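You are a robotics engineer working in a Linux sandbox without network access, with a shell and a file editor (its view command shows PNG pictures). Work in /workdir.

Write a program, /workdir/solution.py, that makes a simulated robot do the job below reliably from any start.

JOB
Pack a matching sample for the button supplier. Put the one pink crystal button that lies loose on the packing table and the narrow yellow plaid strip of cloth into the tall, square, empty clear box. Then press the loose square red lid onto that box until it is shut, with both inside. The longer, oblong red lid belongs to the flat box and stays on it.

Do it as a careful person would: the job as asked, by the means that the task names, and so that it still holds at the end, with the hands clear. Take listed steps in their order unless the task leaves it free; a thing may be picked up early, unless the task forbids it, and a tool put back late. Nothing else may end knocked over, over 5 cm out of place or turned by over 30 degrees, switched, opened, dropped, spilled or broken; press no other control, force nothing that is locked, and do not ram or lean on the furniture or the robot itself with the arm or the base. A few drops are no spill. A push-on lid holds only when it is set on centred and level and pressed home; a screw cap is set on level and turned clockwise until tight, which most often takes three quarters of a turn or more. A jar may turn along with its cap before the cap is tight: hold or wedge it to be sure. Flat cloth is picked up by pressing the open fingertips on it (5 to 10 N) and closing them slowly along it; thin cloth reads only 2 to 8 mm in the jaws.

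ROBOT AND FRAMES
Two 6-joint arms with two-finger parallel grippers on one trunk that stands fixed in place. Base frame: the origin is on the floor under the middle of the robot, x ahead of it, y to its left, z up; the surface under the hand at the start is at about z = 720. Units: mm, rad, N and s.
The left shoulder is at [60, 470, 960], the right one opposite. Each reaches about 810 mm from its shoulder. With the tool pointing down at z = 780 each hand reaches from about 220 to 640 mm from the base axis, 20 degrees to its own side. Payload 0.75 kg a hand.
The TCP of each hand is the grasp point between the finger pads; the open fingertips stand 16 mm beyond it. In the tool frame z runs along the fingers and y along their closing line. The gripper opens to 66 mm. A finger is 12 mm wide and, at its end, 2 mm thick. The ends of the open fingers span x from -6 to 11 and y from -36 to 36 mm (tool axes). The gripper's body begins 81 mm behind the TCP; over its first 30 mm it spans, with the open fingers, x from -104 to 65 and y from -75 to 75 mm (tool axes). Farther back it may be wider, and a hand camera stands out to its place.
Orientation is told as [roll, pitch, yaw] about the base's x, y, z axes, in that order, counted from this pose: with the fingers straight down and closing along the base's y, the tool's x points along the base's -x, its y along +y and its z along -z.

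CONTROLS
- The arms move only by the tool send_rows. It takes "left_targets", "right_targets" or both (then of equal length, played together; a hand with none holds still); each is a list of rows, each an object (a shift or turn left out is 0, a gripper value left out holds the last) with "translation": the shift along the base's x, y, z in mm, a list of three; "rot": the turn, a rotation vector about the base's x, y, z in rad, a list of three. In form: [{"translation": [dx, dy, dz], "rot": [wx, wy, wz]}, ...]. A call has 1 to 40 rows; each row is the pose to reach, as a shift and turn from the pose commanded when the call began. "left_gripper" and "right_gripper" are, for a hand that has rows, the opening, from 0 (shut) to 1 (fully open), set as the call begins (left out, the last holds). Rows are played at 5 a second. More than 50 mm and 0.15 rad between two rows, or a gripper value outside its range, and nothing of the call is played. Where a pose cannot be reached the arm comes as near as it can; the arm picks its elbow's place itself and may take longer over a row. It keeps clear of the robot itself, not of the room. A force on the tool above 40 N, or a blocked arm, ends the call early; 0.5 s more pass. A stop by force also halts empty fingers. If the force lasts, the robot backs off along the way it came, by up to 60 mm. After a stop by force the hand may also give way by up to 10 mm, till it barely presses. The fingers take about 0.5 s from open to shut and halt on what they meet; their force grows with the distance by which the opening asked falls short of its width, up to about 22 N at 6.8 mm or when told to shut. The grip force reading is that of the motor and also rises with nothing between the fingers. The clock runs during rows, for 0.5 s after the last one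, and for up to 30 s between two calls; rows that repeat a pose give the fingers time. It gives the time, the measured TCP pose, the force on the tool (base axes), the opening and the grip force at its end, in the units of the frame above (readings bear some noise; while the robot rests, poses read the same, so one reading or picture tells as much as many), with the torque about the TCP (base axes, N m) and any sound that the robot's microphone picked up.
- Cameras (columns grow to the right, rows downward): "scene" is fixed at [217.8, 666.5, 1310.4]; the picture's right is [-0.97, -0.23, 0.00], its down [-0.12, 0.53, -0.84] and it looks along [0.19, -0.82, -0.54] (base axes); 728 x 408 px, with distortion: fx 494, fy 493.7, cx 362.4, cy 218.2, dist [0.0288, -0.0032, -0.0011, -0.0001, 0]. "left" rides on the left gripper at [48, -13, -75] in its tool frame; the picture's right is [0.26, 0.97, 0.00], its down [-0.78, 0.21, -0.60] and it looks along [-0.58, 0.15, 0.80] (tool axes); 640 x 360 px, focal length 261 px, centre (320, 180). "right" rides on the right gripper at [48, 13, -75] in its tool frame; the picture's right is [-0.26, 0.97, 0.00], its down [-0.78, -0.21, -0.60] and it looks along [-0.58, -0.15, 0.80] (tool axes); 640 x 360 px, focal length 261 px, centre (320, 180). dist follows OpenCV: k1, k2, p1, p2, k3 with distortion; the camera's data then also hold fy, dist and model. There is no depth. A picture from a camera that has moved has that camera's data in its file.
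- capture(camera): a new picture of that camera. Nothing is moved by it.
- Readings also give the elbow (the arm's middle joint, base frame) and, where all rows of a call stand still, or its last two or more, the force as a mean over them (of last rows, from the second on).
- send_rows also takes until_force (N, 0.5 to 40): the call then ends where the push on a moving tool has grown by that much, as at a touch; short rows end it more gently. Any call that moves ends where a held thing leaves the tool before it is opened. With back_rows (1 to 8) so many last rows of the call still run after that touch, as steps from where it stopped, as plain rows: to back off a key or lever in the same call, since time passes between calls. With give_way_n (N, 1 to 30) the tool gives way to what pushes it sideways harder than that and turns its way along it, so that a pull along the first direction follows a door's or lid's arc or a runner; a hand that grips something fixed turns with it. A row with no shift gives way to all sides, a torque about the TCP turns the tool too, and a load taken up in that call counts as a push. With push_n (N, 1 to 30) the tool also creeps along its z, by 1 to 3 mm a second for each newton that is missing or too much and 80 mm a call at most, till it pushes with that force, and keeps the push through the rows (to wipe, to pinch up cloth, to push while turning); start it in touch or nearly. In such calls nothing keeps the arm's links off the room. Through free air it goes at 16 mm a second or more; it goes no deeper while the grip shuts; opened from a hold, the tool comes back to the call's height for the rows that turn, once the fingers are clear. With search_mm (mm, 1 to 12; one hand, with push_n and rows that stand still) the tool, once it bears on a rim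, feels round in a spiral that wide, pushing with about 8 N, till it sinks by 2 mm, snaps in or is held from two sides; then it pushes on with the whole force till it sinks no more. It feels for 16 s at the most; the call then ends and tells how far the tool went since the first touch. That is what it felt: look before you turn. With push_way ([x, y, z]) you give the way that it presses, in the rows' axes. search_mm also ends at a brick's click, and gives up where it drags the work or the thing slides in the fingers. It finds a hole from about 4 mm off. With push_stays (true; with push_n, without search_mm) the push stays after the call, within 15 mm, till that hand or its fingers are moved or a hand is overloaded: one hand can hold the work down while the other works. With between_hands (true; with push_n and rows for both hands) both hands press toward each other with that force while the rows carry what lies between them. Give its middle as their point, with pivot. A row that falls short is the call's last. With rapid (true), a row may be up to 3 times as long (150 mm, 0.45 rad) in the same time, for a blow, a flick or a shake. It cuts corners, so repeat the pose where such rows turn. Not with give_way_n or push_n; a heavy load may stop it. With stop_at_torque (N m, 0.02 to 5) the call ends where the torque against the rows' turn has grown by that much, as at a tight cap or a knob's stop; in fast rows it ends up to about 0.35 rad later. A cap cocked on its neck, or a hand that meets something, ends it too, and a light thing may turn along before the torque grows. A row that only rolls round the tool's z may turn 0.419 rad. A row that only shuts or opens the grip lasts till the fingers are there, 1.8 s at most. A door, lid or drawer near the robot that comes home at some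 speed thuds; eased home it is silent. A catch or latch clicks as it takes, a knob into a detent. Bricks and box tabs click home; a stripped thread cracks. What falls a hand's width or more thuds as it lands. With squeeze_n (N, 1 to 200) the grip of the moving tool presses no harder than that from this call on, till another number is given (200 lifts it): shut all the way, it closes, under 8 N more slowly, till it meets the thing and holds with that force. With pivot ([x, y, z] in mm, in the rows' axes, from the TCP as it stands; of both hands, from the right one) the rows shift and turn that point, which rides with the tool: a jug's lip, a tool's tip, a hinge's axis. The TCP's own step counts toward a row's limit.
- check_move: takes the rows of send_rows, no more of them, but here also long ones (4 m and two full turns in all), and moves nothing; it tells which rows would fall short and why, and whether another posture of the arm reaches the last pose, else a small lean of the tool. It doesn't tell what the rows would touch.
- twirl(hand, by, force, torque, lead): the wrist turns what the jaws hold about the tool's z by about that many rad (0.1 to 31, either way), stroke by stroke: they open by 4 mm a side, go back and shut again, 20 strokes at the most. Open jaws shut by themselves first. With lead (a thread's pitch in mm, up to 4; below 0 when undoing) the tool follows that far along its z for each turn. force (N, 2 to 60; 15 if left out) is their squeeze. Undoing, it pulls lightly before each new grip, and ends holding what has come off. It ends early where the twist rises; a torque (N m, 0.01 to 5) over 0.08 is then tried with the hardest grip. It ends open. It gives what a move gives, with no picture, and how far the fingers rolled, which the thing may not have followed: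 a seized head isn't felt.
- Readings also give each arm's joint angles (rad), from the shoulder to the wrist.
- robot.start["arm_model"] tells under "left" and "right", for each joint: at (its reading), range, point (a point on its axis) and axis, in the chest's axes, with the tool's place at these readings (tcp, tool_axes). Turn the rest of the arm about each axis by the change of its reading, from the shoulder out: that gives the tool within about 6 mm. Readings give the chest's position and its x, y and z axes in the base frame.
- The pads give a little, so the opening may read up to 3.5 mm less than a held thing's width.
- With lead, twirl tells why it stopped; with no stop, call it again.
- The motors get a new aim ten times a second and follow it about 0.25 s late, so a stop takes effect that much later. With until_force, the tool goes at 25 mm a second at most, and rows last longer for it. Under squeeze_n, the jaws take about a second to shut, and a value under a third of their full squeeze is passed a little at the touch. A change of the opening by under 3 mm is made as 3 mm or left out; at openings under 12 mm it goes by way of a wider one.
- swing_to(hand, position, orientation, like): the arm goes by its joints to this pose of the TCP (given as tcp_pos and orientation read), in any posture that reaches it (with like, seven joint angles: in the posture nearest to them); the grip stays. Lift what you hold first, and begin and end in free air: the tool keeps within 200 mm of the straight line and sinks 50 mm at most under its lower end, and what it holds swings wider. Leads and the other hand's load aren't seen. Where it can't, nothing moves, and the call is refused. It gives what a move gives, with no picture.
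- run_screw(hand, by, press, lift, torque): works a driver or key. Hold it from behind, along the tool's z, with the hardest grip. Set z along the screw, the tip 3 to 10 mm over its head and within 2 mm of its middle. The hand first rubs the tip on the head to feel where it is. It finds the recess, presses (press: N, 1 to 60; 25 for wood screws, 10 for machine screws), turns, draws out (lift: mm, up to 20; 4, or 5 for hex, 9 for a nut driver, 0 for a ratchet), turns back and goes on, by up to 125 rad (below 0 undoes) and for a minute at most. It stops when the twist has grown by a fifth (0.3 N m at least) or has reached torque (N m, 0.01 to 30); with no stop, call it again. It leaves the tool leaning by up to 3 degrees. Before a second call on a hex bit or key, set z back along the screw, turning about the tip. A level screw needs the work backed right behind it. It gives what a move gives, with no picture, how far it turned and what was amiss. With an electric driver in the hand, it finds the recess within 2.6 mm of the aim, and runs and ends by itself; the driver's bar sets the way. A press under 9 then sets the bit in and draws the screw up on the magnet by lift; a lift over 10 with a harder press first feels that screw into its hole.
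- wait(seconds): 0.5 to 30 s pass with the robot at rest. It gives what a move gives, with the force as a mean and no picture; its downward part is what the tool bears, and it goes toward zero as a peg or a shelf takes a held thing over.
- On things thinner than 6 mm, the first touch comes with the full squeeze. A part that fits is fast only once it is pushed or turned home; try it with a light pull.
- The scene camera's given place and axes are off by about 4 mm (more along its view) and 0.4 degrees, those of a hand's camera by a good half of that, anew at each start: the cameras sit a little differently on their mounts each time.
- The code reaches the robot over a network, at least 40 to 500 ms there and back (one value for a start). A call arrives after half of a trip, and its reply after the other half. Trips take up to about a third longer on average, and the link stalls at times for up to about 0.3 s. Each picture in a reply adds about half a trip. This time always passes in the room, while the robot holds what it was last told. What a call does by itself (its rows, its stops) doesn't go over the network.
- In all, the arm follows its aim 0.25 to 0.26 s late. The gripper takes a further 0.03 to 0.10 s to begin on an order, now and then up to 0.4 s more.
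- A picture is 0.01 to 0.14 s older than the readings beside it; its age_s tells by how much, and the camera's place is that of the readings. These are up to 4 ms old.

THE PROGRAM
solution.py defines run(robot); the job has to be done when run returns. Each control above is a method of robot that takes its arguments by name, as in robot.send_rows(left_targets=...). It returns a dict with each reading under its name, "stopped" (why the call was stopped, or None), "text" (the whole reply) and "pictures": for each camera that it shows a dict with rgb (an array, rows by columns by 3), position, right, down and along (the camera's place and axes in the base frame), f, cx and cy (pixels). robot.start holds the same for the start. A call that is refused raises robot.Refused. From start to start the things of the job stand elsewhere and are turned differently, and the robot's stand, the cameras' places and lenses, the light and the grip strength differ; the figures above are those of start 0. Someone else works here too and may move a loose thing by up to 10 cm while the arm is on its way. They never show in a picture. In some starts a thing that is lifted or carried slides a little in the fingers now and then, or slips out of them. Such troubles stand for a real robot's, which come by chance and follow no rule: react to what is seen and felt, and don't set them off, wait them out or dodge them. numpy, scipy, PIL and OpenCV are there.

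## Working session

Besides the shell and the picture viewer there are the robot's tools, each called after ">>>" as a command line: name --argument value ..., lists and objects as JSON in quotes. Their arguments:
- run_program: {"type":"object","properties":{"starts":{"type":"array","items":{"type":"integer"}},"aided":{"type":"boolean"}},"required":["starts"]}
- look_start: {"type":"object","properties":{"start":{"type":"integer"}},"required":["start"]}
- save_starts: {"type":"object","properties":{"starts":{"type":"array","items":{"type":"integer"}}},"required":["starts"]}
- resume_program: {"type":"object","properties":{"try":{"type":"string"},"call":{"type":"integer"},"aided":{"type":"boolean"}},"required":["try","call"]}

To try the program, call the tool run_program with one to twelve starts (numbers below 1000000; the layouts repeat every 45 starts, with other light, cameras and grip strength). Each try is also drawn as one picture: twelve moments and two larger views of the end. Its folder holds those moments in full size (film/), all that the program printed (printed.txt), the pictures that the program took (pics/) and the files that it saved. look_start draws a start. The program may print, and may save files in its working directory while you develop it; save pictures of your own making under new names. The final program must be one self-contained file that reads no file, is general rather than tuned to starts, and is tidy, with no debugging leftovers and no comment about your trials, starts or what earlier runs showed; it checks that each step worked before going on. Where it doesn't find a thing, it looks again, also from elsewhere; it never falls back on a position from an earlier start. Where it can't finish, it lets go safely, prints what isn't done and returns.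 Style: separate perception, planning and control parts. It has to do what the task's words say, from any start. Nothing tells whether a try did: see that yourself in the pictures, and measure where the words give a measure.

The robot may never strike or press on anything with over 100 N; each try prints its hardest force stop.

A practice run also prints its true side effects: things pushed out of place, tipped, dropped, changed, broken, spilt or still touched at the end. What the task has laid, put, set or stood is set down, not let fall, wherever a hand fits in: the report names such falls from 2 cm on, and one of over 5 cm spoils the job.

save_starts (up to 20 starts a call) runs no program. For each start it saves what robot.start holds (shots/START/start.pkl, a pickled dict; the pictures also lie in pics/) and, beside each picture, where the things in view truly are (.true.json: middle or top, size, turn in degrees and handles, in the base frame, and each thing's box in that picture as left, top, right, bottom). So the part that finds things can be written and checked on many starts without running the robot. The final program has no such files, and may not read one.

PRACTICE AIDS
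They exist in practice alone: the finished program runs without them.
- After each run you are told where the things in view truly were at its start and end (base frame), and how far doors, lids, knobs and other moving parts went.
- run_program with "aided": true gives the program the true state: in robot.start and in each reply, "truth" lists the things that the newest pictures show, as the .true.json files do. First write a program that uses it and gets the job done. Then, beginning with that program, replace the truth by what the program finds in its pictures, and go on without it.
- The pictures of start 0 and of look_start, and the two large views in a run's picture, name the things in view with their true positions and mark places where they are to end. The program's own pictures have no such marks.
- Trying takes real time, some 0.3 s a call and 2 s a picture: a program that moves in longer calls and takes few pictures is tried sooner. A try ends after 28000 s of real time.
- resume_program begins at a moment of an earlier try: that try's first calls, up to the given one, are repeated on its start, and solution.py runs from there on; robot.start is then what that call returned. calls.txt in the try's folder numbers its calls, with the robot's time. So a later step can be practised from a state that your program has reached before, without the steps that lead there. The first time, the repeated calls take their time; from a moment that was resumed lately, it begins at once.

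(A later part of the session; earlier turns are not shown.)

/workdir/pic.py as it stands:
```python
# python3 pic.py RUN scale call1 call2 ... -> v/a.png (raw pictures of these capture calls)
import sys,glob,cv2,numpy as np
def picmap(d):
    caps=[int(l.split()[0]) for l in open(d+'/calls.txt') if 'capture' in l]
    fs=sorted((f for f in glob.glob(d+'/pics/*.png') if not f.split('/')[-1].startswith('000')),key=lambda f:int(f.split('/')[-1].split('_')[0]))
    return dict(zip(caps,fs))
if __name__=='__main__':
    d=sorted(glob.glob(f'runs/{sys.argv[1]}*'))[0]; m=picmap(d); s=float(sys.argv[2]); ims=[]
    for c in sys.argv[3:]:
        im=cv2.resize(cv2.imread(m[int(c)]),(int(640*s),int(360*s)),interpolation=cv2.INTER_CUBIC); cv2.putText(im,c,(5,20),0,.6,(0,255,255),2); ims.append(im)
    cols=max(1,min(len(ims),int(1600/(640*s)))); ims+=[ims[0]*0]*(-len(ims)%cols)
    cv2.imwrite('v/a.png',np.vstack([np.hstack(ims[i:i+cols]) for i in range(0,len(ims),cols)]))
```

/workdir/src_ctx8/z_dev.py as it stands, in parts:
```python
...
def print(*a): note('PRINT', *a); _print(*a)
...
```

>>> run_program --starts '[513,526,539,552,565,578,591,604,617,630,643,656]'

```text
start 513: the program ran to its end; ended at 353 s after 221 calls; force stops 0; side effects: none; picture: runs/053_start513/film.png
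truly, at the start (base frame, mm): crystal button middle [294.0, 8.0, 723.0], turned -136.0 degrees; tall lidded box middle [429.0, -23.0, 766.0], turned 42.0 degrees; plaid strip middle [426.0, 197.0, 721.0], its own corners [[383.0, 223.0, 721.0], [416.0, 154.0, 724.0], [451.0, 168.0, 721.0], [445.0, 204.0, 721.0]], 100% lying open; lid middle [397.0, -180.0, 791.0], turned -90.0 degrees; lid middle [440.0, -170.0, 779.0], turned 0.0 degrees; flat button box middle [440.0, -170.0, 750.0], turned 0.0 degrees; lilac crystal button middle [553.0, 187.0, 723.0], turned -6.0 degrees; lilac crystal button middle [564.0, 161.0, 723.0], turned 26.0 degrees; lilac crystal button middle [566.0, 180.0, 723.0], turned 4.0 degrees; lilac crystal button middle [567.0, 196.0, 723.0], turned -76.0 degrees; lilac crystal button middle [578.0, 168.0, 723.0], turned 86.0 degrees; square tub middle [590.0, -330.0, 754.0], turned -90.0 degrees; small zip bag middle [584.0, 187.0, 724.0], its own corners [[532.0, 196.0, 725.0], [556.0, 142.0, 725.0], [637.0, 177.0, 722.0], [612.0, 232.0, 721.0]], 100% lying open; lilac crystal button middle [586.0, 187.0, 723.0], turned -86.0 degrees; lilac crystal button middle [581.0, 201.0, 723.0], turned -36.0 degrees; lilac crystal button middle [595.0, 175.0, 723.0], turned -28.0 degrees
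truly, at the end (base frame, mm): crystal button middle [427.0, -18.0, 727.0], turned -125.0 degrees; tall lidded box middle [431.0, -19.0, 766.0], turned 42.0 degrees; plaid strip middle [435.0, -40.0, 728.0], its own corners [[410.0, -25.0, 725.0], [402.0, -49.0, 725.0], [432.0, -25.0, 729.0], [460.0, -46.0, 725.0]], 100% lying open; lilac crystal button middle [474.0, 399.0, 728.0], turned 55.0 degrees; crystal button middle [473.0, 434.0, 727.0], turned -24.0 degrees; lilac crystal button middle [475.0, 384.0, 728.0], turned 84.0 degrees; crystal button middle [474.0, 449.0, 727.0], turned -37.0 degrees; lilac crystal button middle [472.0, 484.0, 728.0], turned -72.0 degrees; lilac crystal button middle [484.0, 374.0, 729.0], turned 42.0 degrees; lilac crystal button middle [488.0, 400.0, 730.0], turned 84.0 degrees; lilac crystal button middle [489.0, 387.0, 729.0], turned -66.0 degrees; lid middle [440.0, -173.0, 779.0], turned 1.0 degrees; crystal button middle [491.0, 434.0, 727.0], turned 5.0 degrees; crystal button middle [488.0, 451.0, 727.0], turned -80.0 degrees; lilac crystal button middle [499.0, 444.0, 733.0], turned -33.0 degrees; narrow zip bag of eight lilac buttons middle [500.0, 442.0, 734.0], its own corners [[547.0, 418.0, 728.0], [544.0, 471.0, 729.0], [452.0, 466.0, 738.0], [455.0, 413.0, 737.0]], 100% lying open
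Trying again: the box is no longer where it was.
Done: the box is packed and shut.

start 526: the program ran to its end; ended at 454 s after 223 calls; force stops 0; side effects: none; picture: runs/053_start526/film.png
truly, at the start (base frame, mm): crystal button middle [214.0, 114.0, 723.0], turned -47.0 degrees; tall lidded box middle [494.0, 84.0, 766.0], turned -44.0 degrees; plaid strip middle [426.0, 247.0, 721.0], its own corners [[383.0, 273.0, 721.0], [416.0, 204.0, 724.0], [451.0, 218.0, 721.0], [445.0, 254.0, 721.0]], 100% lying open; lid middle [397.0, -130.0, 791.0], turned -90.0 degrees; lid middle [440.0, -120.0, 779.0], turned 0.0 degrees; flat button box middle [440.0, -120.0, 750.0], turned 0.0 degrees; lilac crystal button middle [553.0, 237.0, 723.0], turned -6.0 degrees; lilac crystal button middle [564.0, 211.0, 723.0], turned 26.0 degrees; lilac crystal button middle [566.0, 230.0, 723.0], turned 4.0 degrees; lilac crystal button middle [567.0, 246.0, 723.0], turned -76.0 degrees; lilac crystal button middle [578.0, 218.0, 723.0], turned 86.0 degrees; small zip bag middle [584.0, 237.0, 724.0], its own corners [[532.0, 246.0, 725.0], [556.0, 192.0, 725.0], [637.0, 227.0, 722.0], [612.0, 282.0, 721.0]], 100% lying open; lilac crystal button middle [581.0, 251.0, 723.0], turned -36.0 degrees; lilac crystal button middle [586.0, 237.0, 723.0], turned -86.0 degrees; lilac crystal button middle [595.0, 225.0, 723.0], turned -28.0 degrees; lilac crystal button middle [484.0, 424.0, 729.0], turned 42.0 degrees
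truly, at the end (base frame, mm): tall lidded box middle [502.0, 77.0, 766.0], turned -45.0 degrees; lilac crystal button middle [475.0, 434.0, 728.0], turned 84.0 degrees; lilac crystal button middle [474.0, 449.0, 728.0], turned 55.0 degrees; lilac crystal button middle [484.0, 424.0, 729.0], turned 42.0 degrees; lilac crystal button middle [489.0, 437.0, 729.0], turned -66.0 degrees; lilac crystal button middle [488.0, 450.0, 730.0], turned 84.0 degrees; crystal button middle [473.0, 484.0, 727.0], turned -24.0 degrees; lilac crystal button middle [498.0, 426.0, 732.0], turned -13.0 degrees; narrow zip bag of seven lilac buttons middle [504.0, 438.0, 735.0], its own corners [[457.0, 461.0, 730.0], [460.0, 409.0, 729.0], [553.0, 414.0, 738.0], [549.0, 467.0, 739.0]], 100% lying open; crystal button middle [474.0, 499.0, 727.0], turned -37.0 degrees; lilac crystal button middle [501.0, 445.0, 732.0], turned -43.0 degrees; crystal button middle [491.0, 484.0, 727.0], turned 5.0 degrees; lilac crystal button middle [501.0, 480.0, 733.0], turned -53.0 degrees; lilac crystal button middle [507.0, 432.0, 727.0], turned -59.0 degrees; narrow zip bag of eight lilac buttons middle [500.0, 492.0, 734.0], its own corners [[547.0, 468.0, 728.0], [544.0, 521.0, 729.0], [452.0, 516.0, 738.0], [455.0, 463.0, 737.0]], 100% lying open; lilac crystal button middle [499.0, 494.0, 733.0], turned -33.0 degrees
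Done: the box is packed and shut.

start 539: the program ran to its end; ended at 360 s after 219 calls; force stops 0; side effects: none; picture: runs/053_start539/film.png
truly, at the start (base frame, mm): crystal button middle [339.0, 203.0, 723.0], turned 158.0 degrees; tall lidded box middle [384.0, 42.0, 766.0], turned -145.0 degrees; plaid strip middle [426.0, 247.0, 721.0], its own corners [[383.0, 273.0, 721.0], [416.0, 204.0, 724.0], [451.0, 218.0, 721.0], [445.0, 254.0, 721.0]], 100% lying open; lid middle [397.0, -130.0, 791.0], turned -90.0 degrees; lid middle [440.0, -120.0, 779.0], turned 0.0 degrees; flat button box middle [440.0, -120.0, 750.0], turned 0.0 degrees; square tub middle [590.0, -280.0, 754.0], turned -90.0 degrees; lilac crystal button middle [553.0, 237.0, 723.0], turned -6.0 degrees; lilac crystal button middle [564.0, 211.0, 723.0], turned 26.0 degrees
truly, at the end (base frame, mm): lid middle [443.0, -121.0, 779.0], turned 0.0 degrees; narrow zip bag middle [581.0, 375.0, 722.0], its own corners [[541.0, 405.0, 721.0], [537.0, 350.0, 722.0], [617.0, 345.0, 723.0], [621.0, 400.0, 721.0]], 100% lying open; flat button box middle [443.0, -121.0, 750.0], turned 0.0 degrees; square tub middle [590.0, -280.0, 754.0], turned -90.0 degrees; lilac crystal button middle [553.0, 237.0, 723.0], turned -6.0 degrees; lid middle [385.0, 38.0, 813.0], turned -55.0 degrees; lilac crystal button middle [567.0, 246.0, 723.0], turned -76.0 degrees; lilac crystal button middle [566.0, 230.0, 723.0], turned 4.0 degrees; lilac crystal button middle [581.0, 251.0, 723.0], turned -36.0 degrees; lilac crystal button middle [564.0, 211.0, 723.0], turned 26.0 degrees; small zip bag middle [584.0, 237.0, 724.0], its own corners [[532.0, 246.0, 725.0], [556.0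, 192.0, 725.0], [637.0, 227.0, 722.0], [612.0, 282.0, 721.0]], 100% lying open; medium zip bag middle [625.0, 389.0, 721.0], its own corners [[587.0, 345.0, 720.0], [653.0, 339.0, 722.0], [662.0, 430.0, 720.0], [597.0, 437.0, 720.0]], 100% lying open; lilac crystal button middle [586.0, 237.0, 723.0], turned -86.0 degrees; medium zip bag middle [633.0, 404.0, 725.0], its own corners [[597.0, 359.0, 725.0], [663.0, 355.0, 724.0], [669.0, 446.0, 727.0], [603.0, 451.0, 728.0]], 100% lying open; lilac crystal button middle [578.0, 218.0, 723.0], turned 86.0 degrees
Trying again: the right hand was stopped: stopped in row 7 (right hand): the held thing left the tool; the commanded pose is now the measured one.
Done: the box is packed and shut.

start 552: the program ran to its end; ended at 403 s after 241 calls; force stops 0; side effects: none; picture: runs/053_start552/film.png
truly, at the start (base frame, mm): crystal button middle [230.0, 176.0, 723.0], turned -99.0 degrees; tall lidded box middle [476.0, 68.0, 766.0], turned 127.0 degrees; plaid strip middle [476.0, 247.0, 721.0], its own corners [[433.0, 273.0, 721.0], [466.0, 204.0, 724.0], [501.0, 218.0, 721.0], [495.0, 254.0, 721.0]], 100% lying open; lid middle [447.0, -130.0, 791.0], turned -90.0 degrees; lid middle [490.0, -120.0, 779.0], turned 0.0 degrees; flat button box middle [490.0, -120.0, 750.0], turned 0.0 degrees; lilac crystal button middle [602.0, 237.0, 723.0], turned -6.0 degrees; lilac crystal button middle [614.0, 212.0, 723.0], turned 26.0 degrees; lilac crystal button middle [616.0, 230.0, 723.0], turned 5.0 degrees; lilac crystal button middle [617.0, 247.0, 723.0], turned -76.0 degrees; lilac crystal button middle [628.0, 218.0, 723.0], turned 86.0 degrees; small zip bag middle [634.0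, 237.0, 724.0], its own corners [[582.0, 246.0, 725.0], [606.0, 192.0, 725.0], [687.0, 228.0, 722.0], [662.0, 282.0, 721.0]], 100% lying open; lilac crystal button middle [631.0, 251.0, 723.0], turned -36.0 degrees; lilac crystal button middle [636.0, 237.0, 723.0], turned -86.0 degrees; lilac crystal button middle [645.0, 225.0, 723.0], turned -28.0 degrees; lilac crystal button middle [534.0, 424.0, 729.0], turned 42.0 degrees
truly, at the end (base frame, mm): tall lidded box middle [474.0, 59.0, 766.0], turned 127.0 degrees; lilac crystal button middle [525.0, 434.0, 728.0], turned 84.0 degrees; lilac crystal button middle [524.0, 449.0, 728.0], turned 55.0 degrees; lilac crystal button middle [534.0, 424.0, 729.0], turned 42.0 degrees; crystal button middle [523.0, 484.0, 727.0], turned -24.0 degrees; lilac crystal button middle [539.0, 437.0, 729.0], turned -66.0 degrees; lilac crystal button middle [538.0, 450.0, 730.0], turned 84.0 degrees; crystal button middle [524.0, 499.0, 727.0], turned -37.0 degrees; lilac crystal button middle [548.0, 426.0, 732.0], turned -13.0 degrees; narrow zip bag of seven lilac buttons middle [554.0, 438.0, 735.0], its own corners [[507.0, 461.0, 730.0], [510.0, 409.0, 729.0], [603.0, 414.0, 738.0], [599.0, 467.0, 739.0]], 100% lying open; lilac crystal button middle [551.0, 445.0, 732.0], turned -43.0 degrees; crystal button middle [541.0, 484.0, 727.0], turned 5.0 degrees; lilac crystal button middle [522.0, 534.0, 728.0], turned -72.0 degrees; lilac crystal button middle [551.0, 480.0, 733.0], turned -53.0 degrees; crystal button middle [538.0, 501.0, 727.0], turned -80.0 degrees; narrow zip bag of eight lilac buttons middle [550.0, 492.0, 734.0], its own corners [[597.0, 468.0, 728.0], [594.0, 521.0, 729.0], [502.0, 516.0, 738.0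], [505.0, 463.0, 737.0]], 100% lying open
Trying again: the right hand was stopped: stopped in row 16 (right hand): the held thing left the tool; the commanded pose is now the measured one.
Done: the box is packed and shut.

start 565: the program ran to its end; ended at 403 s after 213 calls; force stops 0; side effects: none; picture: runs/053_start565/film.png
truly, at the start (base frame, mm): crystal button middle [307.0, 193.0, 723.0], turned 44.0 degrees; tall lidded box middle [494.0, 102.0, 766.0], turned -52.0 degrees; plaid strip middle [426.0, 247.0, 721.0], its own corners [[383.0, 273.0, 721.0], [416.0, 204.0, 724.0], [451.0, 218.0, 721.0], [445.0, 254.0, 721.0]], 100% lying open; lid middle [397.0, -130.0, 791.0], turned -90.0 degrees; lid middle [440.0, -120.0, 779.0], turned 0.0 degrees; flat button box middle [440.0, -120.0, 750.0], turned 0.0 degrees; lilac crystal button middle [553.0, 237.0, 723.0], turned -6.0 degrees
truly, at the end (base frame, mm): tall lidded box middle [501.0, 95.0, 766.0], turned -52.0 degrees; lilac crystal button middle [475.0, 434.0, 728.0], turned 84.0 degrees; lilac crystal button middle [474.0, 449.0, 728.0], turned 55.0 degrees; lilac crystal button middle [484.0, 424.0, 729.0], turned 42.0 degrees; lilac crystal button middle [489.0, 437.0, 729.0], turned -66.0 degrees; lilac crystal button middle [488.0, 450.0, 730.0], turned 84.0 degrees; crystal button middle [473.0, 484.0, 727.0], turned -24.0 degrees; lilac crystal button middle [498.0, 426.0, 732.0], turned -13.0 degrees; narrow zip bag of seven lilac buttons middle [504.0, 438.0, 735.0], its own corners [[457.0, 461.0, 730.0], [460.0, 409.0, 729.0], [553.0, 414.0, 738.0], [549.0, 467.0, 739.0]], 100% lying open; crystal button middle [474.0, 499.0, 727.0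], turned -37.0 degrees; lilac crystal button middle [501.0, 445.0, 732.0], turned -43.0 degrees; crystal button middle [491.0, 484.0, 727.0], turned 5.0 degrees; lilac crystal button middle [501.0, 480.0, 733.0], turned -53.0 degrees; lilac crystal button middle [507.0, 432.0, 727.0], turned -59.0 degrees; narrow zip bag of eight lilac buttons middle [500.0, 492.0, 734.0], its own corners [[547.0, 468.0, 728.0], [544.0, 521.0, 729.0], [452.0, 516.0, 738.0], [455.0, 463.0, 737.0]], 100% lying open; lilac crystal button middle [499.0, 494.0, 733.0], turned -33.0 degrees
Trying again: the right hand was stopped: stopped in row 4 (right hand): the held thing left the tool; the commanded pose is now the measured one.
Done: the box is packed and shut.

start 578: the program ran to its end; ended at 388 s after 203 calls; force stops 0; side effects: none; picture: runs/053_start578/film.png
truly, at the start (base frame, mm): crystal button middle [362.0, 101.0, 723.0], turned 36.0 degrees; tall lidded box middle [365.0, -38.0, 766.0], turned -85.0 degrees; plaid strip middle [426.0, 197.0, 721.0], its own corners [[383.0, 223.0, 721.0], [416.0, 154.0, 724.0], [451.0, 168.0, 721.0], [445.0, 204.0, 721.0]], 100% lying open; lid middle [397.0, -180.0, 791.0], turned -90.0 degrees; lid middle [440.0, -170.0, 779.0], turned 0.0 degrees; flat button box middle [440.0, -170.0, 750.0], turned 0.0 degrees; lilac crystal button middle [564.0, 161.0, 723.0], turned 26.0 degrees; lilac crystal button middle [553.0, 187.0, 723.0], turned -6.0 degrees; lilac crystal button middle [566.0, 180.0, 723.0], turned 4.0 degrees; lilac crystal button middle [578.0, 168.0, 723.0], turned 86.0 degrees; lilac crystal button middle [567.0, 196.0, 723.0], turned -76.0 degrees; small zip bag middle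 [584.0, 187.0, 724.0], its own corners [[532.0, 196.0, 725.0], [556.0, 142.0, 725.0], [637.0, 177.0, 722.0], [612.0, 232.0, 721.0]], 100% lying open; lilac crystal button middle [586.0, 187.0, 723.0], turned -86.0 degrees; lilac crystal button middle [595.0, 175.0, 723.0], turned -28.0 degrees; lilac crystal button middle [581.0, 201.0, 723.0], turned -36.0 degrees; square tub middle [590.0, -330.0, 754.0], turned -90.0 degrees
truly, at the end (base frame, mm): tall lidded box middle [368.0, -33.0, 766.0], turned -84.0 degrees; plaid strip middle [355.0, -29.0, 727.0], its own corners [[329.0, 0.0, 725.0], [322.0, -40.0, 727.0], [356.0, -58.0, 725.0], [378.0, -31.0, 735.0]], 100% lying open; lilac crystal button middle [474.0, 399.0, 728.0], turned 55.0 degrees; lilac crystal button middle [475.0, 384.0, 728.0], turned 84.0 degrees; crystal button middle [473.0, 434.0, 727.0], turned -24.0 degrees; crystal button middle [474.0, 449.0, 727.0], turned -37.0 degrees; lilac crystal button middle [484.0, 374.0, 729.0], turned 42.0 degrees; lilac crystal button middle [488.0, 400.0, 730.0], turned 84.0 degrees; lilac crystal button middle [489.0, 387.0, 729.0], turned -66.0 degrees; lilac crystal button middle [472.0, 484.0, 728.0], turned -72.0 degrees; lilac crystal button middle [498.0, 376.0, 732.0], turned -13.0 degrees; crystal button middle [491.0, 434.0, 727.0], turned 5.0 degrees; narrow zip bag of seven lilac buttons middle [504.0, 388.0, 735.0], its own corners [[457.0, 411.0, 730.0], [460.0, 359.0, 729.0], [553.0, 364.0, 738.0], [549.0, 417.0, 739.0]], 100% lying open; lilac crystal button middle [501.0, 430.0, 733.0], turned -53.0 degrees; lilac crystal button middle [499.0, 444.0, 733.0], turned -33.0 degrees; narrow zip bag of eight lilac buttons middle [500.0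, 442.0, 734.0], its own corners [[547.0, 418.0, 728.0], [544.0, 471.0, 729.0], [452.0, 466.0, 738.0], [455.0, 413.0, 737.0]], 100% lying open
Done: the box is packed and shut.

start 591: the program ran to its end; ended at 313 s after 189 calls; force stops 0; side effects: none; picture: runs/053_start591/film.png
truly, at the start (base frame, mm): crystal button middle [389.0, 148.0, 723.0], turned -116.0 degrees; tall lidded box middle [527.0, -24.0, 766.0], turned -157.0 degrees; plaid strip middle [426.0, 197.0, 721.0], its own corners [[383.0, 223.0, 721.0], [416.0, 154.0, 724.0], [451.0, 168.0, 721.0], [445.0, 204.0, 721.0]], 100% lying open; lid middle [397.0, -180.0, 791.0], turned -90.0 degrees; lid middle [440.0, -170.0, 779.0], turned 0.0 degrees; flat button box middle [440.0, -170.0, 750.0], turned 0.0 degrees; lilac crystal button middle [553.0, 187.0, 723.0], turned -6.0 degrees; lilac crystal button middle [564.0, 161.0, 723.0], turned 26.0 degrees; lilac crystal button middle [566.0, 180.0, 723.0], turned 4.0 degrees; lilac crystal button middle [578.0, 168.0, 723.0], turned 86.0 degrees; lilac crystal button middle [567.0, 196.0, 723.0], turned -76.0 degrees; small zip bag middle [584.0, 187.0, 724.0], its own corners [[532.0, 196.0, 725.0], [556.0, 142.0, 725.0], [637.0, 177.0, 722.0], [612.0, 232.0, 721.0]], 100% lying open; lilac crystal button middle [586.0, 187.0, 723.0], turned -86.0 degrees; lilac crystal button middle [581.0, 201.0, 723.0], turned -36.0 degrees; lilac crystal button middle [595.0, 175.0, 723.0], turned -28.0 degrees; narrow zip bag of seven lilac buttons middle [504.0, 388.0, 735.0], its own corners [[457.0, 411.0, 730.0], [460.0, 359.0, 729.0], [553.0, 364.0, 738.0], [549.0, 417.0, 739.0]], 100% lying open
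truly, at the end (base frame, mm): tall lidded box middle [523.0, -23.0, 766.0], turned -156.0 degrees; plaid strip middle [517.0, -25.0, 727.0], its own corners [[483.0, -45.0, 725.0], [502.0, -48.0, 726.0], [539.0, -36.0, 725.0], [533.0, -5.0, 726.0]], 100% lying open; lid middle [441.0, -169.0, 779.0], turned 0.0 degrees; flat button box middle [441.0, -169.0, 750.0], turned 0.0 degrees; square tub middle [590.0, -330.0, 754.0], turned -90.0 degrees; narrow zip bag middle [581.0, 325.0, 722.0], its own corners [[541.0, 355.0, 721.0], [537.0, 300.0, 722.0], [617.0, 295.0, 723.0], [621.0, 350.0, 721.0]], 100% lying open; lilac crystal button middle [553.0, 187.0, 723.0], turned -6.0 degrees; medium zip bag middle [625.0, 339.0, 721.0], its own corners [[587.0, 295.0, 720.0], [653.0, 289.0, 722.0], [662.0, 380.0, 720.0], [597.0, 387.0, 720.0]], 100% lying open; lilac crystal button middle [567.0, 196.0, 723.0], turned -76.0 degrees
Done: the box is packed and shut.

start 604: the program ran to its end; ended at 400 s after 246 calls; force stops 0; side effects: none; picture: runs/053_start604/film.png
truly, at the start (base frame, mm): crystal button middle [388.0, 203.0, 723.0], turned -54.0 degrees; tall lidded box middle [415.0, 79.0, 766.0], turned 100.0 degrees; plaid strip middle [426.0, 247.0, 721.0], its own corners [[383.0, 273.0, 721.0], [416.0, 204.0, 724.0], [451.0, 218.0, 721.0], [445.0, 254.0, 721.0]], 100% lying open; lid middle [397.0, -130.0, 791.0], turned -90.0 degrees; lid middle [440.0, -120.0, 779.0], turned 0.0 degrees; flat button box middle [440.0, -120.0, 750.0], turned 0.0 degrees; square tub middle [590.0, -280.0, 754.0], turned -90.0 degrees
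truly, at the end (base frame, mm): lilac crystal button middle [475.0, 434.0, 728.0], turned 84.0 degrees; lilac crystal button middle [474.0, 449.0, 728.0], turned 55.0 degrees; lilac crystal button middle [484.0, 424.0, 729.0], turned 42.0 degrees; lilac crystal button middle [489.0, 437.0, 729.0], turned -66.0 degrees; lilac crystal button middle [488.0, 450.0, 730.0], turned 84.0 degrees; lilac crystal button middle [498.0, 426.0, 732.0], turned -13.0 degrees; crystal button middle [473.0, 484.0, 727.0], turned -24.0 degrees; narrow zip bag of seven lilac buttons middle [504.0, 438.0, 735.0], its own corners [[457.0, 461.0, 730.0], [460.0, 409.0, 729.0], [553.0, 414.0, 738.0], [549.0, 467.0, 739.0]], 100% lying open; lilac crystal button middle [501.0, 445.0, 732.0], turned -43.0 degrees; crystal button middle [474.0, 499.0, 727.0], turned -37.0 degrees; lilac crystal button middle [501.0, 480.0, 733.0], turned -53.0 degrees; lilac crystal button middle [507.0, 432.0, 727.0], turned -59.0 degrees; crystal button middle [491.0, 484.0, 727.0], turned 5.0 degrees; narrow zip bag of lilac buttons and one blue middle [508.0, 438.0, 727.0], its own corners [[556.0, 414.0, 729.0], [553.0, 467.0, 729.0], [460.0, 462.0, 726.0], [463.0, 409.0, 725.0]], 100% lying open; narrow zip bag of eight lilac buttons middle [500.0, 492.0, 734.0], its own corners [[547.0, 468.0, 728.0], [544.0, 521.0, 729.0], [452.0, 516.0, 738.0], [455.0, 463.0, 737.0]], 100% lying open; lilac crystal button middle [499.0, 494.0, 733.0], turned -33.0 degrees
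Trying again: the right hand was stopped: stopped in row 15 (right hand): the held thing left the tool; the commanded pose is now the measured one.
Trying again: the lid is not in the fingers.
Done: the box is packed and shut.

start 617: the program ran to its end; ended at 308 s after 190 calls; force stops 0; side effects: none; picture: runs/053_start617/film.png
truly, at the start (base frame, mm): crystal button middle [391.0, 126.0, 723.0], turned 141.0 degrees; tall lidded box middle [497.0, 28.0, 766.0], turned 72.0 degrees; plaid strip middle [476.0, 247.0, 721.0], its own corners [[433.0, 273.0, 721.0], [466.0, 204.0, 724.0], [501.0, 218.0, 721.0], [495.0, 254.0, 721.0]], 100% lying open; lid middle [447.0, -130.0, 791.0], turned -90.0 degrees; lid middle [490.0, -120.0, 779.0], turned 0.0 degrees; flat button box middle [490.0, -120.0, 750.0], turned 0.0 degrees; lilac crystal button middle [603.0, 237.0, 723.0], turned -6.0 degrees; lilac crystal button middle [614.0, 211.0, 723.0], turned 26.0 degrees; lilac crystal button middle [616.0, 230.0, 723.0], turned 4.0 degrees; lilac crystal button middle [617.0, 246.0, 723.0], turned -76.0 degrees; lilac crystal button middle [628.0, 218.0, 723.0], turned 86.0 degrees; small zip bag middle [634.0, 237.0, 724.0], its own corners [[582.0, 246.0, 725.0], [606.0, 192.0, 725.0], [687.0, 227.0, 722.0], [662.0, 282.0, 721.0]], 100% lying open; lilac crystal button middle [636.0, 237.0, 723.0], turned -86.0 degrees; lilac crystal button middle [631.0, 251.0, 723.0], turned -36.0 degrees; lilac crystal button middle [645.0, 225.0, 723.0], turned -28.0 degrees
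truly, at the end (base frame, mm): tall lidded box middle [493.0, 25.0, 766.0], turned 70.0 degrees; plaid strip middle [500.0, 33.0, 727.0], its own corners [[479.0, 68.0, 725.0], [464.0, 24.0, 726.0], [496.0, 3.0, 725.0], [522.0, 26.0, 731.0]], 100% lying open; lid middle [491.0, -120.0, 779.0], turned 0.0 degrees; narrow zip bag middle [631.0, 375.0, 722.0], its own corners [[591.0, 405.0, 721.0], [587.0, 350.0, 722.0], [667.0, 345.0, 723.0], [671.0, 400.0, 721.0]], 100% lying open; flat button box middle [491.0, -120.0, 750.0], turned 0.0 degrees
Done: the box is packed and shut.

start 630: the program ran to its end; ended at 352 s after 205 calls; force stops 1, the hardest at 40 N; side effects: none; picture: runs/053_start630/film.png
truly, at the start (base frame, mm): crystal button middle [258.0, 178.0, 723.0], turned 93.0 degrees; tall lidded box middle [517.0, 62.0, 766.0], turned 139.0 degrees; plaid strip middle [476.0, 247.0, 721.0], its own corners [[433.0, 273.0, 721.0], [466.0, 204.0, 724.0], [501.0, 218.0, 721.0], [495.0, 254.0, 721.0]], 100% lying open; lid middle [447.0, -130.0, 791.0], turned -90.0 degrees; lid middle [490.0, -120.0, 779.0], turned 0.0 degrees; flat button box middle [490.0, -120.0, 750.0], turned 0.0 degrees; square tub middle [640.0, -280.0, 754.0], turned -90.0 degrees; lilac crystal button middle [602.0, 237.0, 723.0], turned -6.0 degrees; lilac crystal button middle [614.0, 212.0, 723.0], turned 26.0 degrees; lilac crystal button middle [616.0, 230.0, 723.0], turned 5.0 degrees; lilac crystal button middle [617.0, 247.0, 723.0], turned -76.0 degrees; lilac crystal button middle [628.0, 218.0, 723.0], turned 86.0 degrees; small zip bag middle [634.0, 237.0, 724.0], its own corners [[582.0, 246.0, 725.0], [606.0, 192.0, 725.0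], [687.0, 228.0, 722.0], [662.0, 282.0, 721.0]], 100% lying open; lilac crystal button middle [631.0, 251.0, 723.0], turned -36.0 degrees; lilac crystal button middle [636.0, 237.0, 723.0], turned -86.0 degrees
truly, at the end (base frame, mm): tall lidded box middle [519.0, 58.0, 766.0], turned 139.0 degrees; plaid strip middle [510.0, 53.0, 728.0], its own corners [[474.0, 70.0, 725.0], [482.0, 33.0, 726.0], [520.0, 27.0, 725.0], [535.0, 57.0, 734.0]], 100% lying open; lid middle [492.0, -120.0, 779.0], turned 0.0 degrees; flat button box middle [492.0, -120.0, 750.0], turned 0.0 degrees
Trying again: the left hand was stopped: stopped in row 1 (left hand): the force on the tool passed its limit at 40 N (the readings are from after the stop); the commanded pose is now the measured one.
Done: the box is packed and shut.

start 643: the program ran to its end; ended at 314 s after 190 calls; force stops 0; side effects: none; picture: runs/053_start643/film.png
truly, at the start (base frame, mm): crystal button middle [287.0, 88.0, 723.0], turned -108.0 degrees; tall lidded box middle [440.0, 90.0, 766.0], turned 15.0 degrees; plaid strip middle [426.0, 247.0, 721.0], its own corners [[383.0, 273.0, 721.0], [416.0, 204.0, 724.0], [451.0, 218.0, 721.0], [445.0, 254.0, 721.0]], 100% lying open; lid middle [397.0, -130.0, 791.0], turned -90.0 degrees; lid middle [440.0, -120.0, 779.0], turned 0.0 degrees; flat button box middle [440.0, -120.0, 750.0], turned 0.0 degrees; square tub middle [590.0, -280.0, 754.0], turned -90.0 degrees
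truly, at the end (base frame, mm): tall lidded box middle [443.0, 84.0, 766.0], turned 15.0 degrees; lilac crystal button middle [475.0, 434.0, 728.0], turned 84.0 degrees; lilac crystal button middle [474.0, 449.0, 728.0], turned 55.0 degrees; lilac crystal button middle [484.0, 424.0, 729.0], turned 42.0 degrees; lilac crystal button middle [489.0, 437.0, 729.0], turned -66.0 degrees; lilac crystal button middle [488.0, 450.0, 730.0], turned 84.0 degrees; crystal button middle [473.0, 484.0, 727.0], turned -24.0 degrees; lilac crystal button middle [498.0, 426.0, 732.0], turned -13.0 degrees; narrow zip bag of seven lilac buttons middle [504.0, 438.0, 735.0], its own corners [[457.0, 461.0, 730.0], [460.0, 409.0, 729.0], [553.0, 414.0, 738.0], [549.0, 467.0, 739.0]], 100% lying open; crystal button middle [474.0, 499.0, 727.0], turned -37.0 degrees; lilac crystal button middle [501.0, 445.0, 732.0], turned -43.0 degrees; lilac crystal button middle [501.0, 480.0, 733.0], turned -53.0 degrees; crystal button middle [491.0, 484.0, 727.0], turned 5.0 degrees; lilac crystal button middle [507.0, 432.0, 727.0], turned -59.0 degrees; narrow zip bag of eight lilac buttons middle [500.0, 492.0, 734.0], its own corners [[547.0, 468.0, 728.0], [544.0, 521.0, 729.0], [452.0, 516.0, 738.0], [455.0, 463.0, 737.0]], 100% lying open; lilac crystal button middle [499.0, 494.0, 733.0], turned -33.0 degrees
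Done: the box is packed and shut.

start 656: the program ran to its end; ended at 355 s after 217 calls; force stops 0; side effects: none; picture: runs/053_start656/film.png
truly, at the start (base frame, mm): crystal button middle [315.0, 120.0, 723.0], turned 80.0 degrees; tall lidded box middle [571.0, 137.0, 766.0], turned 140.0 degrees; plaid strip middle [476.0, 297.0, 721.0], its own corners [[433.0, 323.0, 721.0], [466.0, 254.0, 724.0], [501.0, 268.0, 721.0], [495.0, 304.0, 721.0]], 100% lying open; lid middle [447.0, -80.0, 791.0], turned -90.0 degrees; lid middle [490.0, -70.0, 779.0], turned 0.0 degrees; flat button box middle [490.0, -70.0, 750.0], turned 0.0 degrees; lilac crystal button middle [602.0, 287.0, 723.0], turned -6.0 degrees; lilac crystal button middle [614.0, 262.0, 723.0], turned 26.0 degrees; lilac crystal button middle [616.0, 280.0, 723.0], turned 5.0 degrees; lilac crystal button middle [617.0, 297.0, 723.0], turned -76.0 degrees; lilac crystal button middle [628.0, 268.0, 723.0], turned 86.0 degrees; small zip bag middle [634.0, 287.0, 724.0], its own corners [[582.0, 296.0, 725.0], [606.0, 242.0, 725.0], [687.0, 278.0, 722.0], [662.0, 332.0, 721.0]], 100% lying open; lilac crystal button middle [631.0, 301.0, 723.0], turned -36.0 degrees; lilac crystal button middle [636.0, 287.0, 723.0], turned -86.0 degrees; lilac crystal button middle [645.0, 275.0, 723.0], turned -28.0 degrees; square tub middle [640.0, -230.0, 754.0], turned -90.0 degrees
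truly, at the end (base frame, mm): tall lidded box middle [580.0, 133.0, 766.0], turned 139.0 degrees; lilac crystal button middle [525.0, 484.0, 728.0], turned 84.0 degrees; lilac crystal button middle [524.0, 499.0, 728.0], turned 55.0 degrees; lilac crystal button middle [534.0, 474.0, 729.0], turned 42.0 degrees; lilac crystal button middle [539.0, 487.0, 729.0], turned -66.0 degrees; lilac crystal button middle [548.0, 476.0, 732.0], turned -13.0 degrees; lilac crystal button middle [538.0, 500.0, 730.0], turned 84.0 degrees; crystal button middle [523.0, 534.0, 727.0], turned -24.0 degrees; narrow zip bag of seven lilac buttons middle [554.0, 488.0, 735.0], its own corners [[507.0, 511.0, 730.0], [510.0, 459.0, 729.0], [603.0, 464.0, 738.0], [599.0, 517.0, 739.0]], 100% lying open; lilac crystal button middle [551.0, 495.0, 732.0], turned -43.0 degrees; crystal button middle [524.0, 549.0, 727.0], turned -37.0 degrees; lilac crystal button middle [557.0, 482.0, 727.0], turned -59.0 degrees; narrow zip bag of lilac buttons and one blue middle [558.0, 488.0, 727.0], its own corners [[606.0, 464.0, 729.0], [603.0, 517.0, 729.0], [510.0, 512.0, 726.0], [513.0, 459.0, 725.0]], 100% lying open; crystal button middle [541.0, 534.0, 727.0], turned 5.0 degrees; lilac crystal button middle [551.0, 530.0, 733.0], turned -53.0 degrees; crystal button middle [559.0, 502.0, 727.0], turned 48.0 degrees
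Trying again: the box is no longer where it was.
Done: the box is packed and shut.
```

```bash
cd /workdir; python3 verify.py 053 2>&1 | tail -5; md5sum solution.py runs/053_start656/solution.py; for s in 539 552 565 604 630; do echo "== $s"; python3 - <<E
from pic import picmap
d='runs/053_start$s'; m=picmap(d)
print(' '.join(f"{c}{m[c].split('_')[-1][0]}" for c in sorted(m) if 50<c))
E
done
```

```text
d68fe0d03298a555c783d4c881033a9c  solution.py
d68fe0d03298a555c783d4c881033a9c  runs/053_start656/solution.py
== 539
52l 67r 69r 77r 80l 82l 85l 99r 101r 109r 112l 115r 118l 120l 131l 134r 136l 138r 153l 158r 160r 162r 164l 166r 180l 182r 183l 189l 192r 199l 201l 203l 218l
== 552
51l 53l 64l 67l 79r 81r 89r 92l 94l 97l 111r 113r 121r 124l 127r 129l 131r 145l 150r 152r 154r 156r 158r 160r 162r 164r 167l 170l 187r 189r 202l 204r 205l 211l 214r 221l 223l 225l 240l
== 565
51l 53l 64l 67l 79r 81r 89r 92l 94l 97l 111r 113r 121r 124l 127r 129l 131r 151r 153r 155r 157l 159r 173l 175r 176l 182l 185r 193l 195l 197l 212l
== 604
52l 68r 70r 78r 81l 83l 86l 100r 102r 110r 113l 116r 119l 121l 132l 135r 137l 139r 154l 159r 161r 163r 165l 167r 186r 188r 190r 192r 194l 207r 209l 210r 216r 219r 225r 228l 230l 245l
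== 630
51l 53l 64l 67l 81l 84l 98r 100r 108r 111l 113l 116l 131r 133r 141r 144l 147r 149l 151r 166l 168r 169l 175l 178r 185l 187l 189l 204l
```

View /workdir/v/a.png

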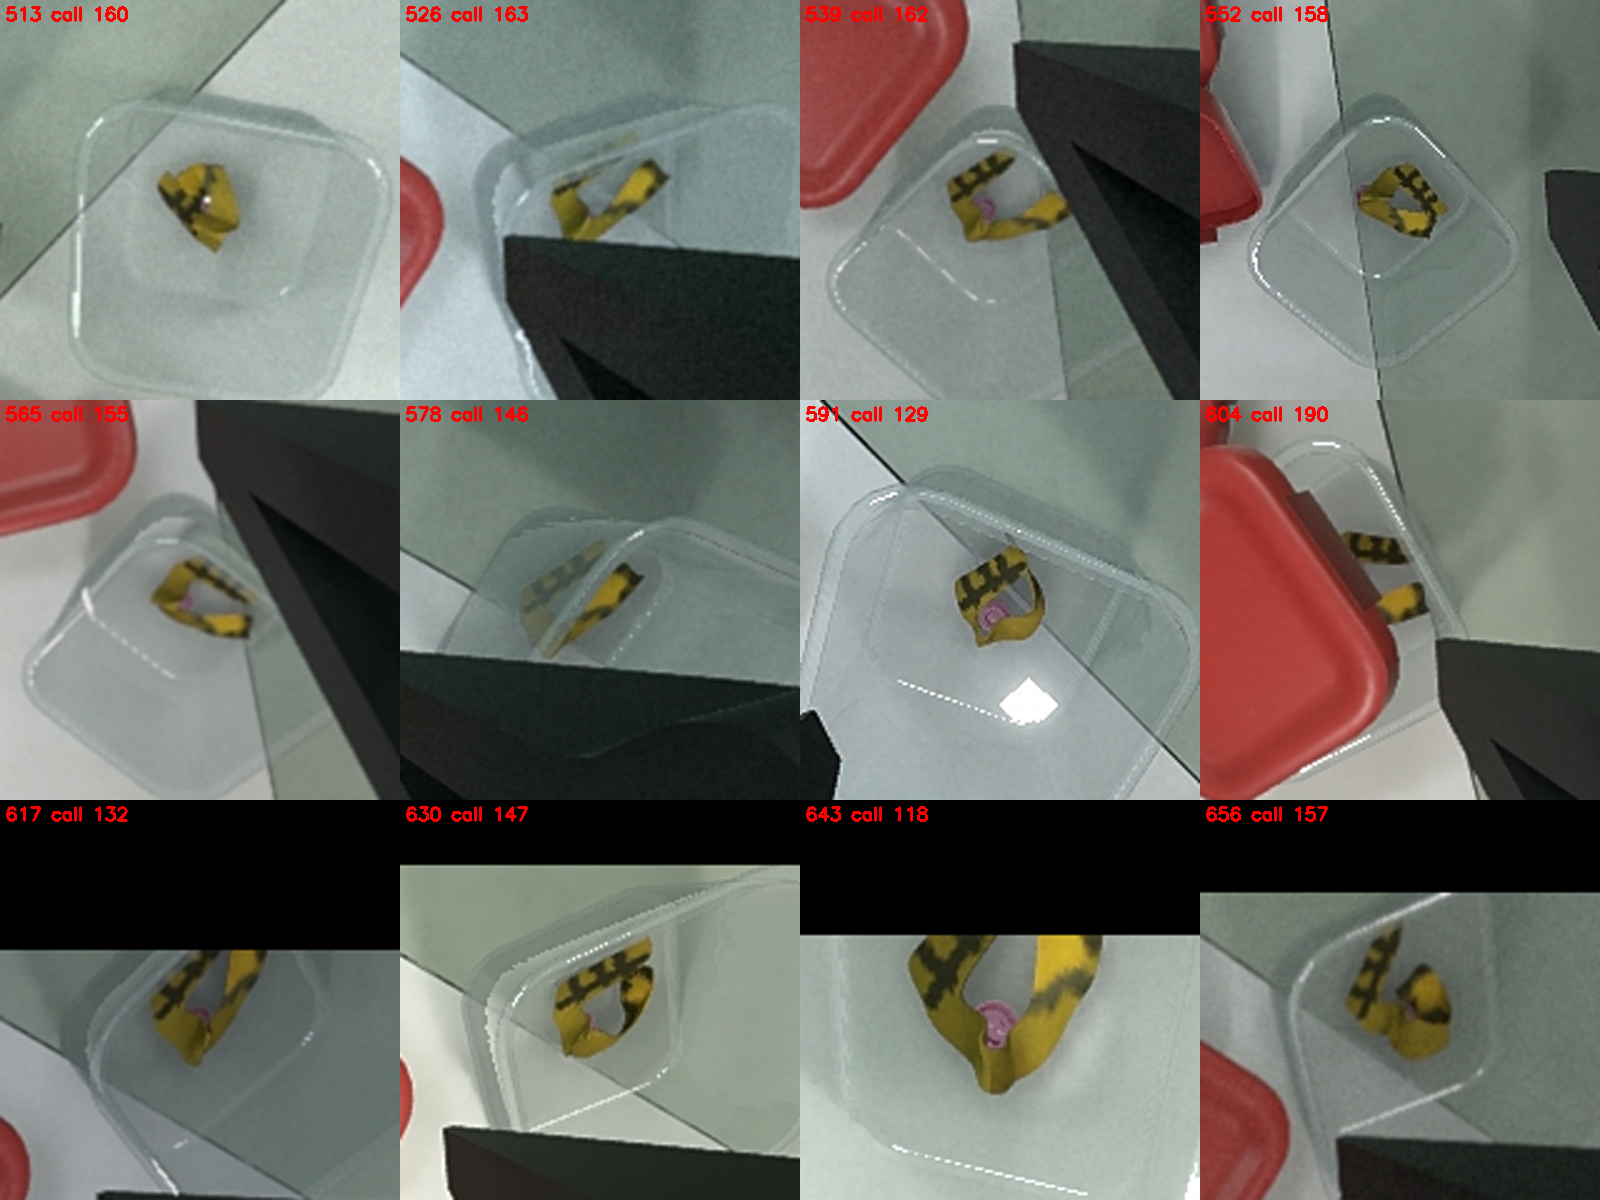

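View /workdir/v/b.png

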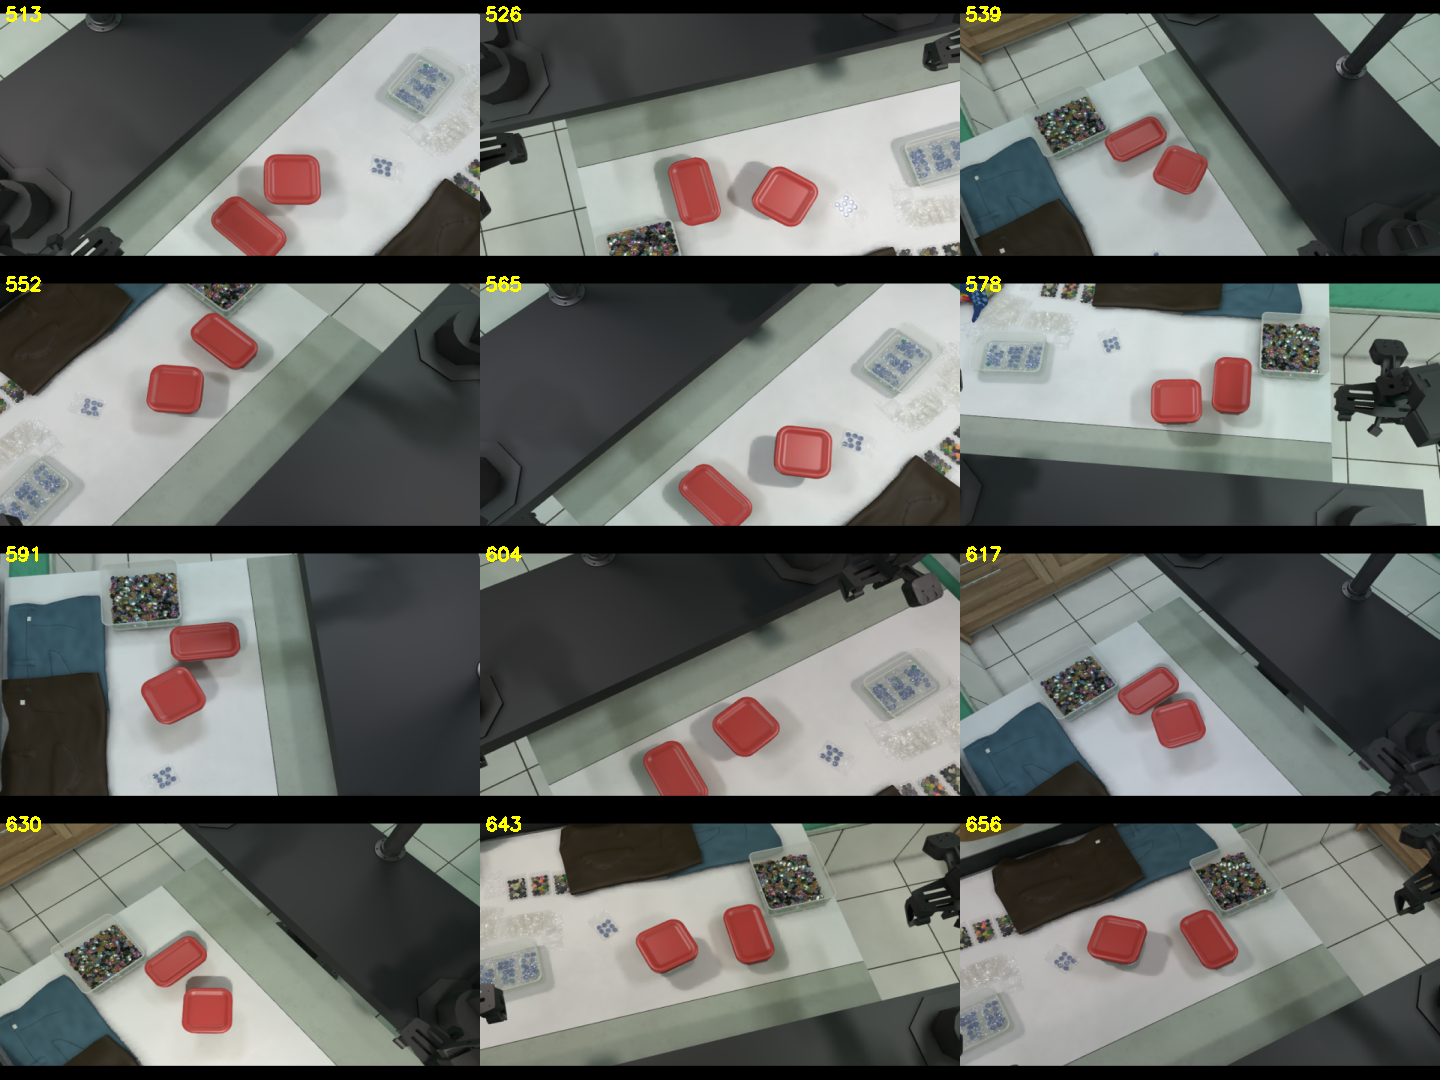

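```bash
cd /workdir && md5sum solution.py solution_final_candidate.py && cat pic.py && ls -d */ | head -50 && ls -d */053* 2>/dev/null
```

```text
d68fe0d03298a555c783d4c881033a9c  solution.py
d68fe0d03298a555c783d4c881033a9c  solution_final_candidate.py
# python3 pic.py RUN scale call1 call2 ... -> v/a.png (raw pictures of these capture calls)
import sys,glob,cv2,numpy as np
def picmap(d):
    caps=[int(l.split()[0]) for l in open(d+'/calls.txt') if 'capture' in l]
    fs=sorted((f for f in glob.glob(d+'/pics/*.png') if not f.split('/')[-1].startswith('000')),key=lambda f:int(f.split('/')[-1].split('_')[0]))
    return dict(zip(caps,fs))
if __name__=='__main__':
    d=sorted(glob.glob(f'runs/{sys.argv[1]}*'))[0]; m=picmap(d); s=float(sys.argv[2]); ims=[]
    for c in sys.argv[3:]:
        im=cv2.resize(cv2.imread(m[int(c)]),(int(640*s),int(360*s)),interpolation=cv2.INTER_CUBIC); cv2.putText(im,c,(5,20),0,.6,(0,255,255),2); ims.append(im)
    cols=max(1,min(len(ims),int(1600/(640*s)))); ims+=[ims[0]*0]*(-len(ims)%cols)
    cv2.imwrite('v/a.png',np.vstack([np.hstack(ims[i:i+cols]) for i in range(0,len(ims),cols)]))
pics/
runs/
set/
set2/
set3/
shots/
src/
src_ctx3/
src_ctx4/
src_ctx5/
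src_ctx7/
src_ctx8/
start0/
v/
runs/053_start513
runs/053_start526
runs/053_start539
runs/053_start552
runs/053_start565
runs/053_start578
runs/053_start591
runs/053_start604
runs/053_start617
runs/053_start630
runs/053_start643
runs/053_start656
```

```bash
cd /workdir && cat verify.py; for s in 526 578 604; do d=$(ls -d */053_start$s 2>/dev/null | head -1); echo "== $d"; cat $d/printed.txt | tail -40; done
```

```text
# python3 verify.py RUN -> v/a.png (open box after packing), v/b.png (last film frame)
import sys,glob,json,cv2,numpy as np
import solution as S
from pic import picmap
tiles=[];ends=[]
for d in sorted(glob.glob(f'runs/{sys.argv[1]}_*')):
    m=picmap(d); best=None
    white={c:S.table_white(cv2.imread(f'{d}/pics/000_{c}.png')[...,::-1]) for c in ('left','right','scene') if glob.glob(f'{d}/pics/000_{c}.png')}
    for c in sorted(m,reverse=True):
        f=m[c]; cam=f.split('_')[-1][:-4]
        if cam=='scene': continue
        j=json.load(open(f[:-4]+'.json')); j['rgb']=cv2.imread(f)[...,::-1].copy()
        p=S.Picture(cam,j,None,white.get(cam,S.table_white(j['rgb']))); pose=S.from_axes([j['right'],j['down'],j['along']],j['position'])
        s=S.find_strip(p,pose)
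        if s is None: continue
        b=S.find_button(p,pose,s.middle+[0,0,1.6])
        score=(b is not None and np.linalg.norm(b-s.middle)<70)*2+(j['along'][2]<-0.75)
        px=p.project(S.transform(S.invert(pose),s.middle))
        if best is None or score>best[0]: best=(score,c,f,px)
        if best[0]==3 or c<best[1]-45: break
    _,c,f,px=best; im=cv2.copyMakeBorder(cv2.imread(f),90,90,90,90,0); x,y=(px+90).astype(int)
    t=cv2.resize(im[y-80:y+80,x-80:x+80],(400,400),interpolation=cv2.INTER_CUBIC); cv2.putText(t,f'{d.split("start")[-1]} call {c}',(5,20),0,.6,(0,0,255),2); tiles.append(t)
    e=cv2.imread(sorted(glob.glob(d+'/film/*.png'))[-1]); e=cv2.resize(e,(480,270),interpolation=cv2.INTER_AREA); cv2.putText(e,d.split("start")[-1],(5,20),0,.6,(0,255,255),2); ends.append(e)
for name,ims,cols in (('a',tiles,4),('b',ends,3)):
    ims+=[ims[0]*0]*(-len(ims)%cols)
    cv2.imwrite(f'v/{name}.png',np.vstack([np.hstack(ims[i:i+cols]) for i in range(0,len(ims),cols)]))
== runs/053_start526
Done: the box is packed and shut.
== runs/053_start578
Done: the box is packed and shut.
== runs/053_start604
Trying again: the right hand was stopped: stopped in row 15 (right hand): the held thing left the tool; the commanded pose is now the measured one.
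Trying again: the lid is not in the fingers.
Done: the box is packed and shut.
```

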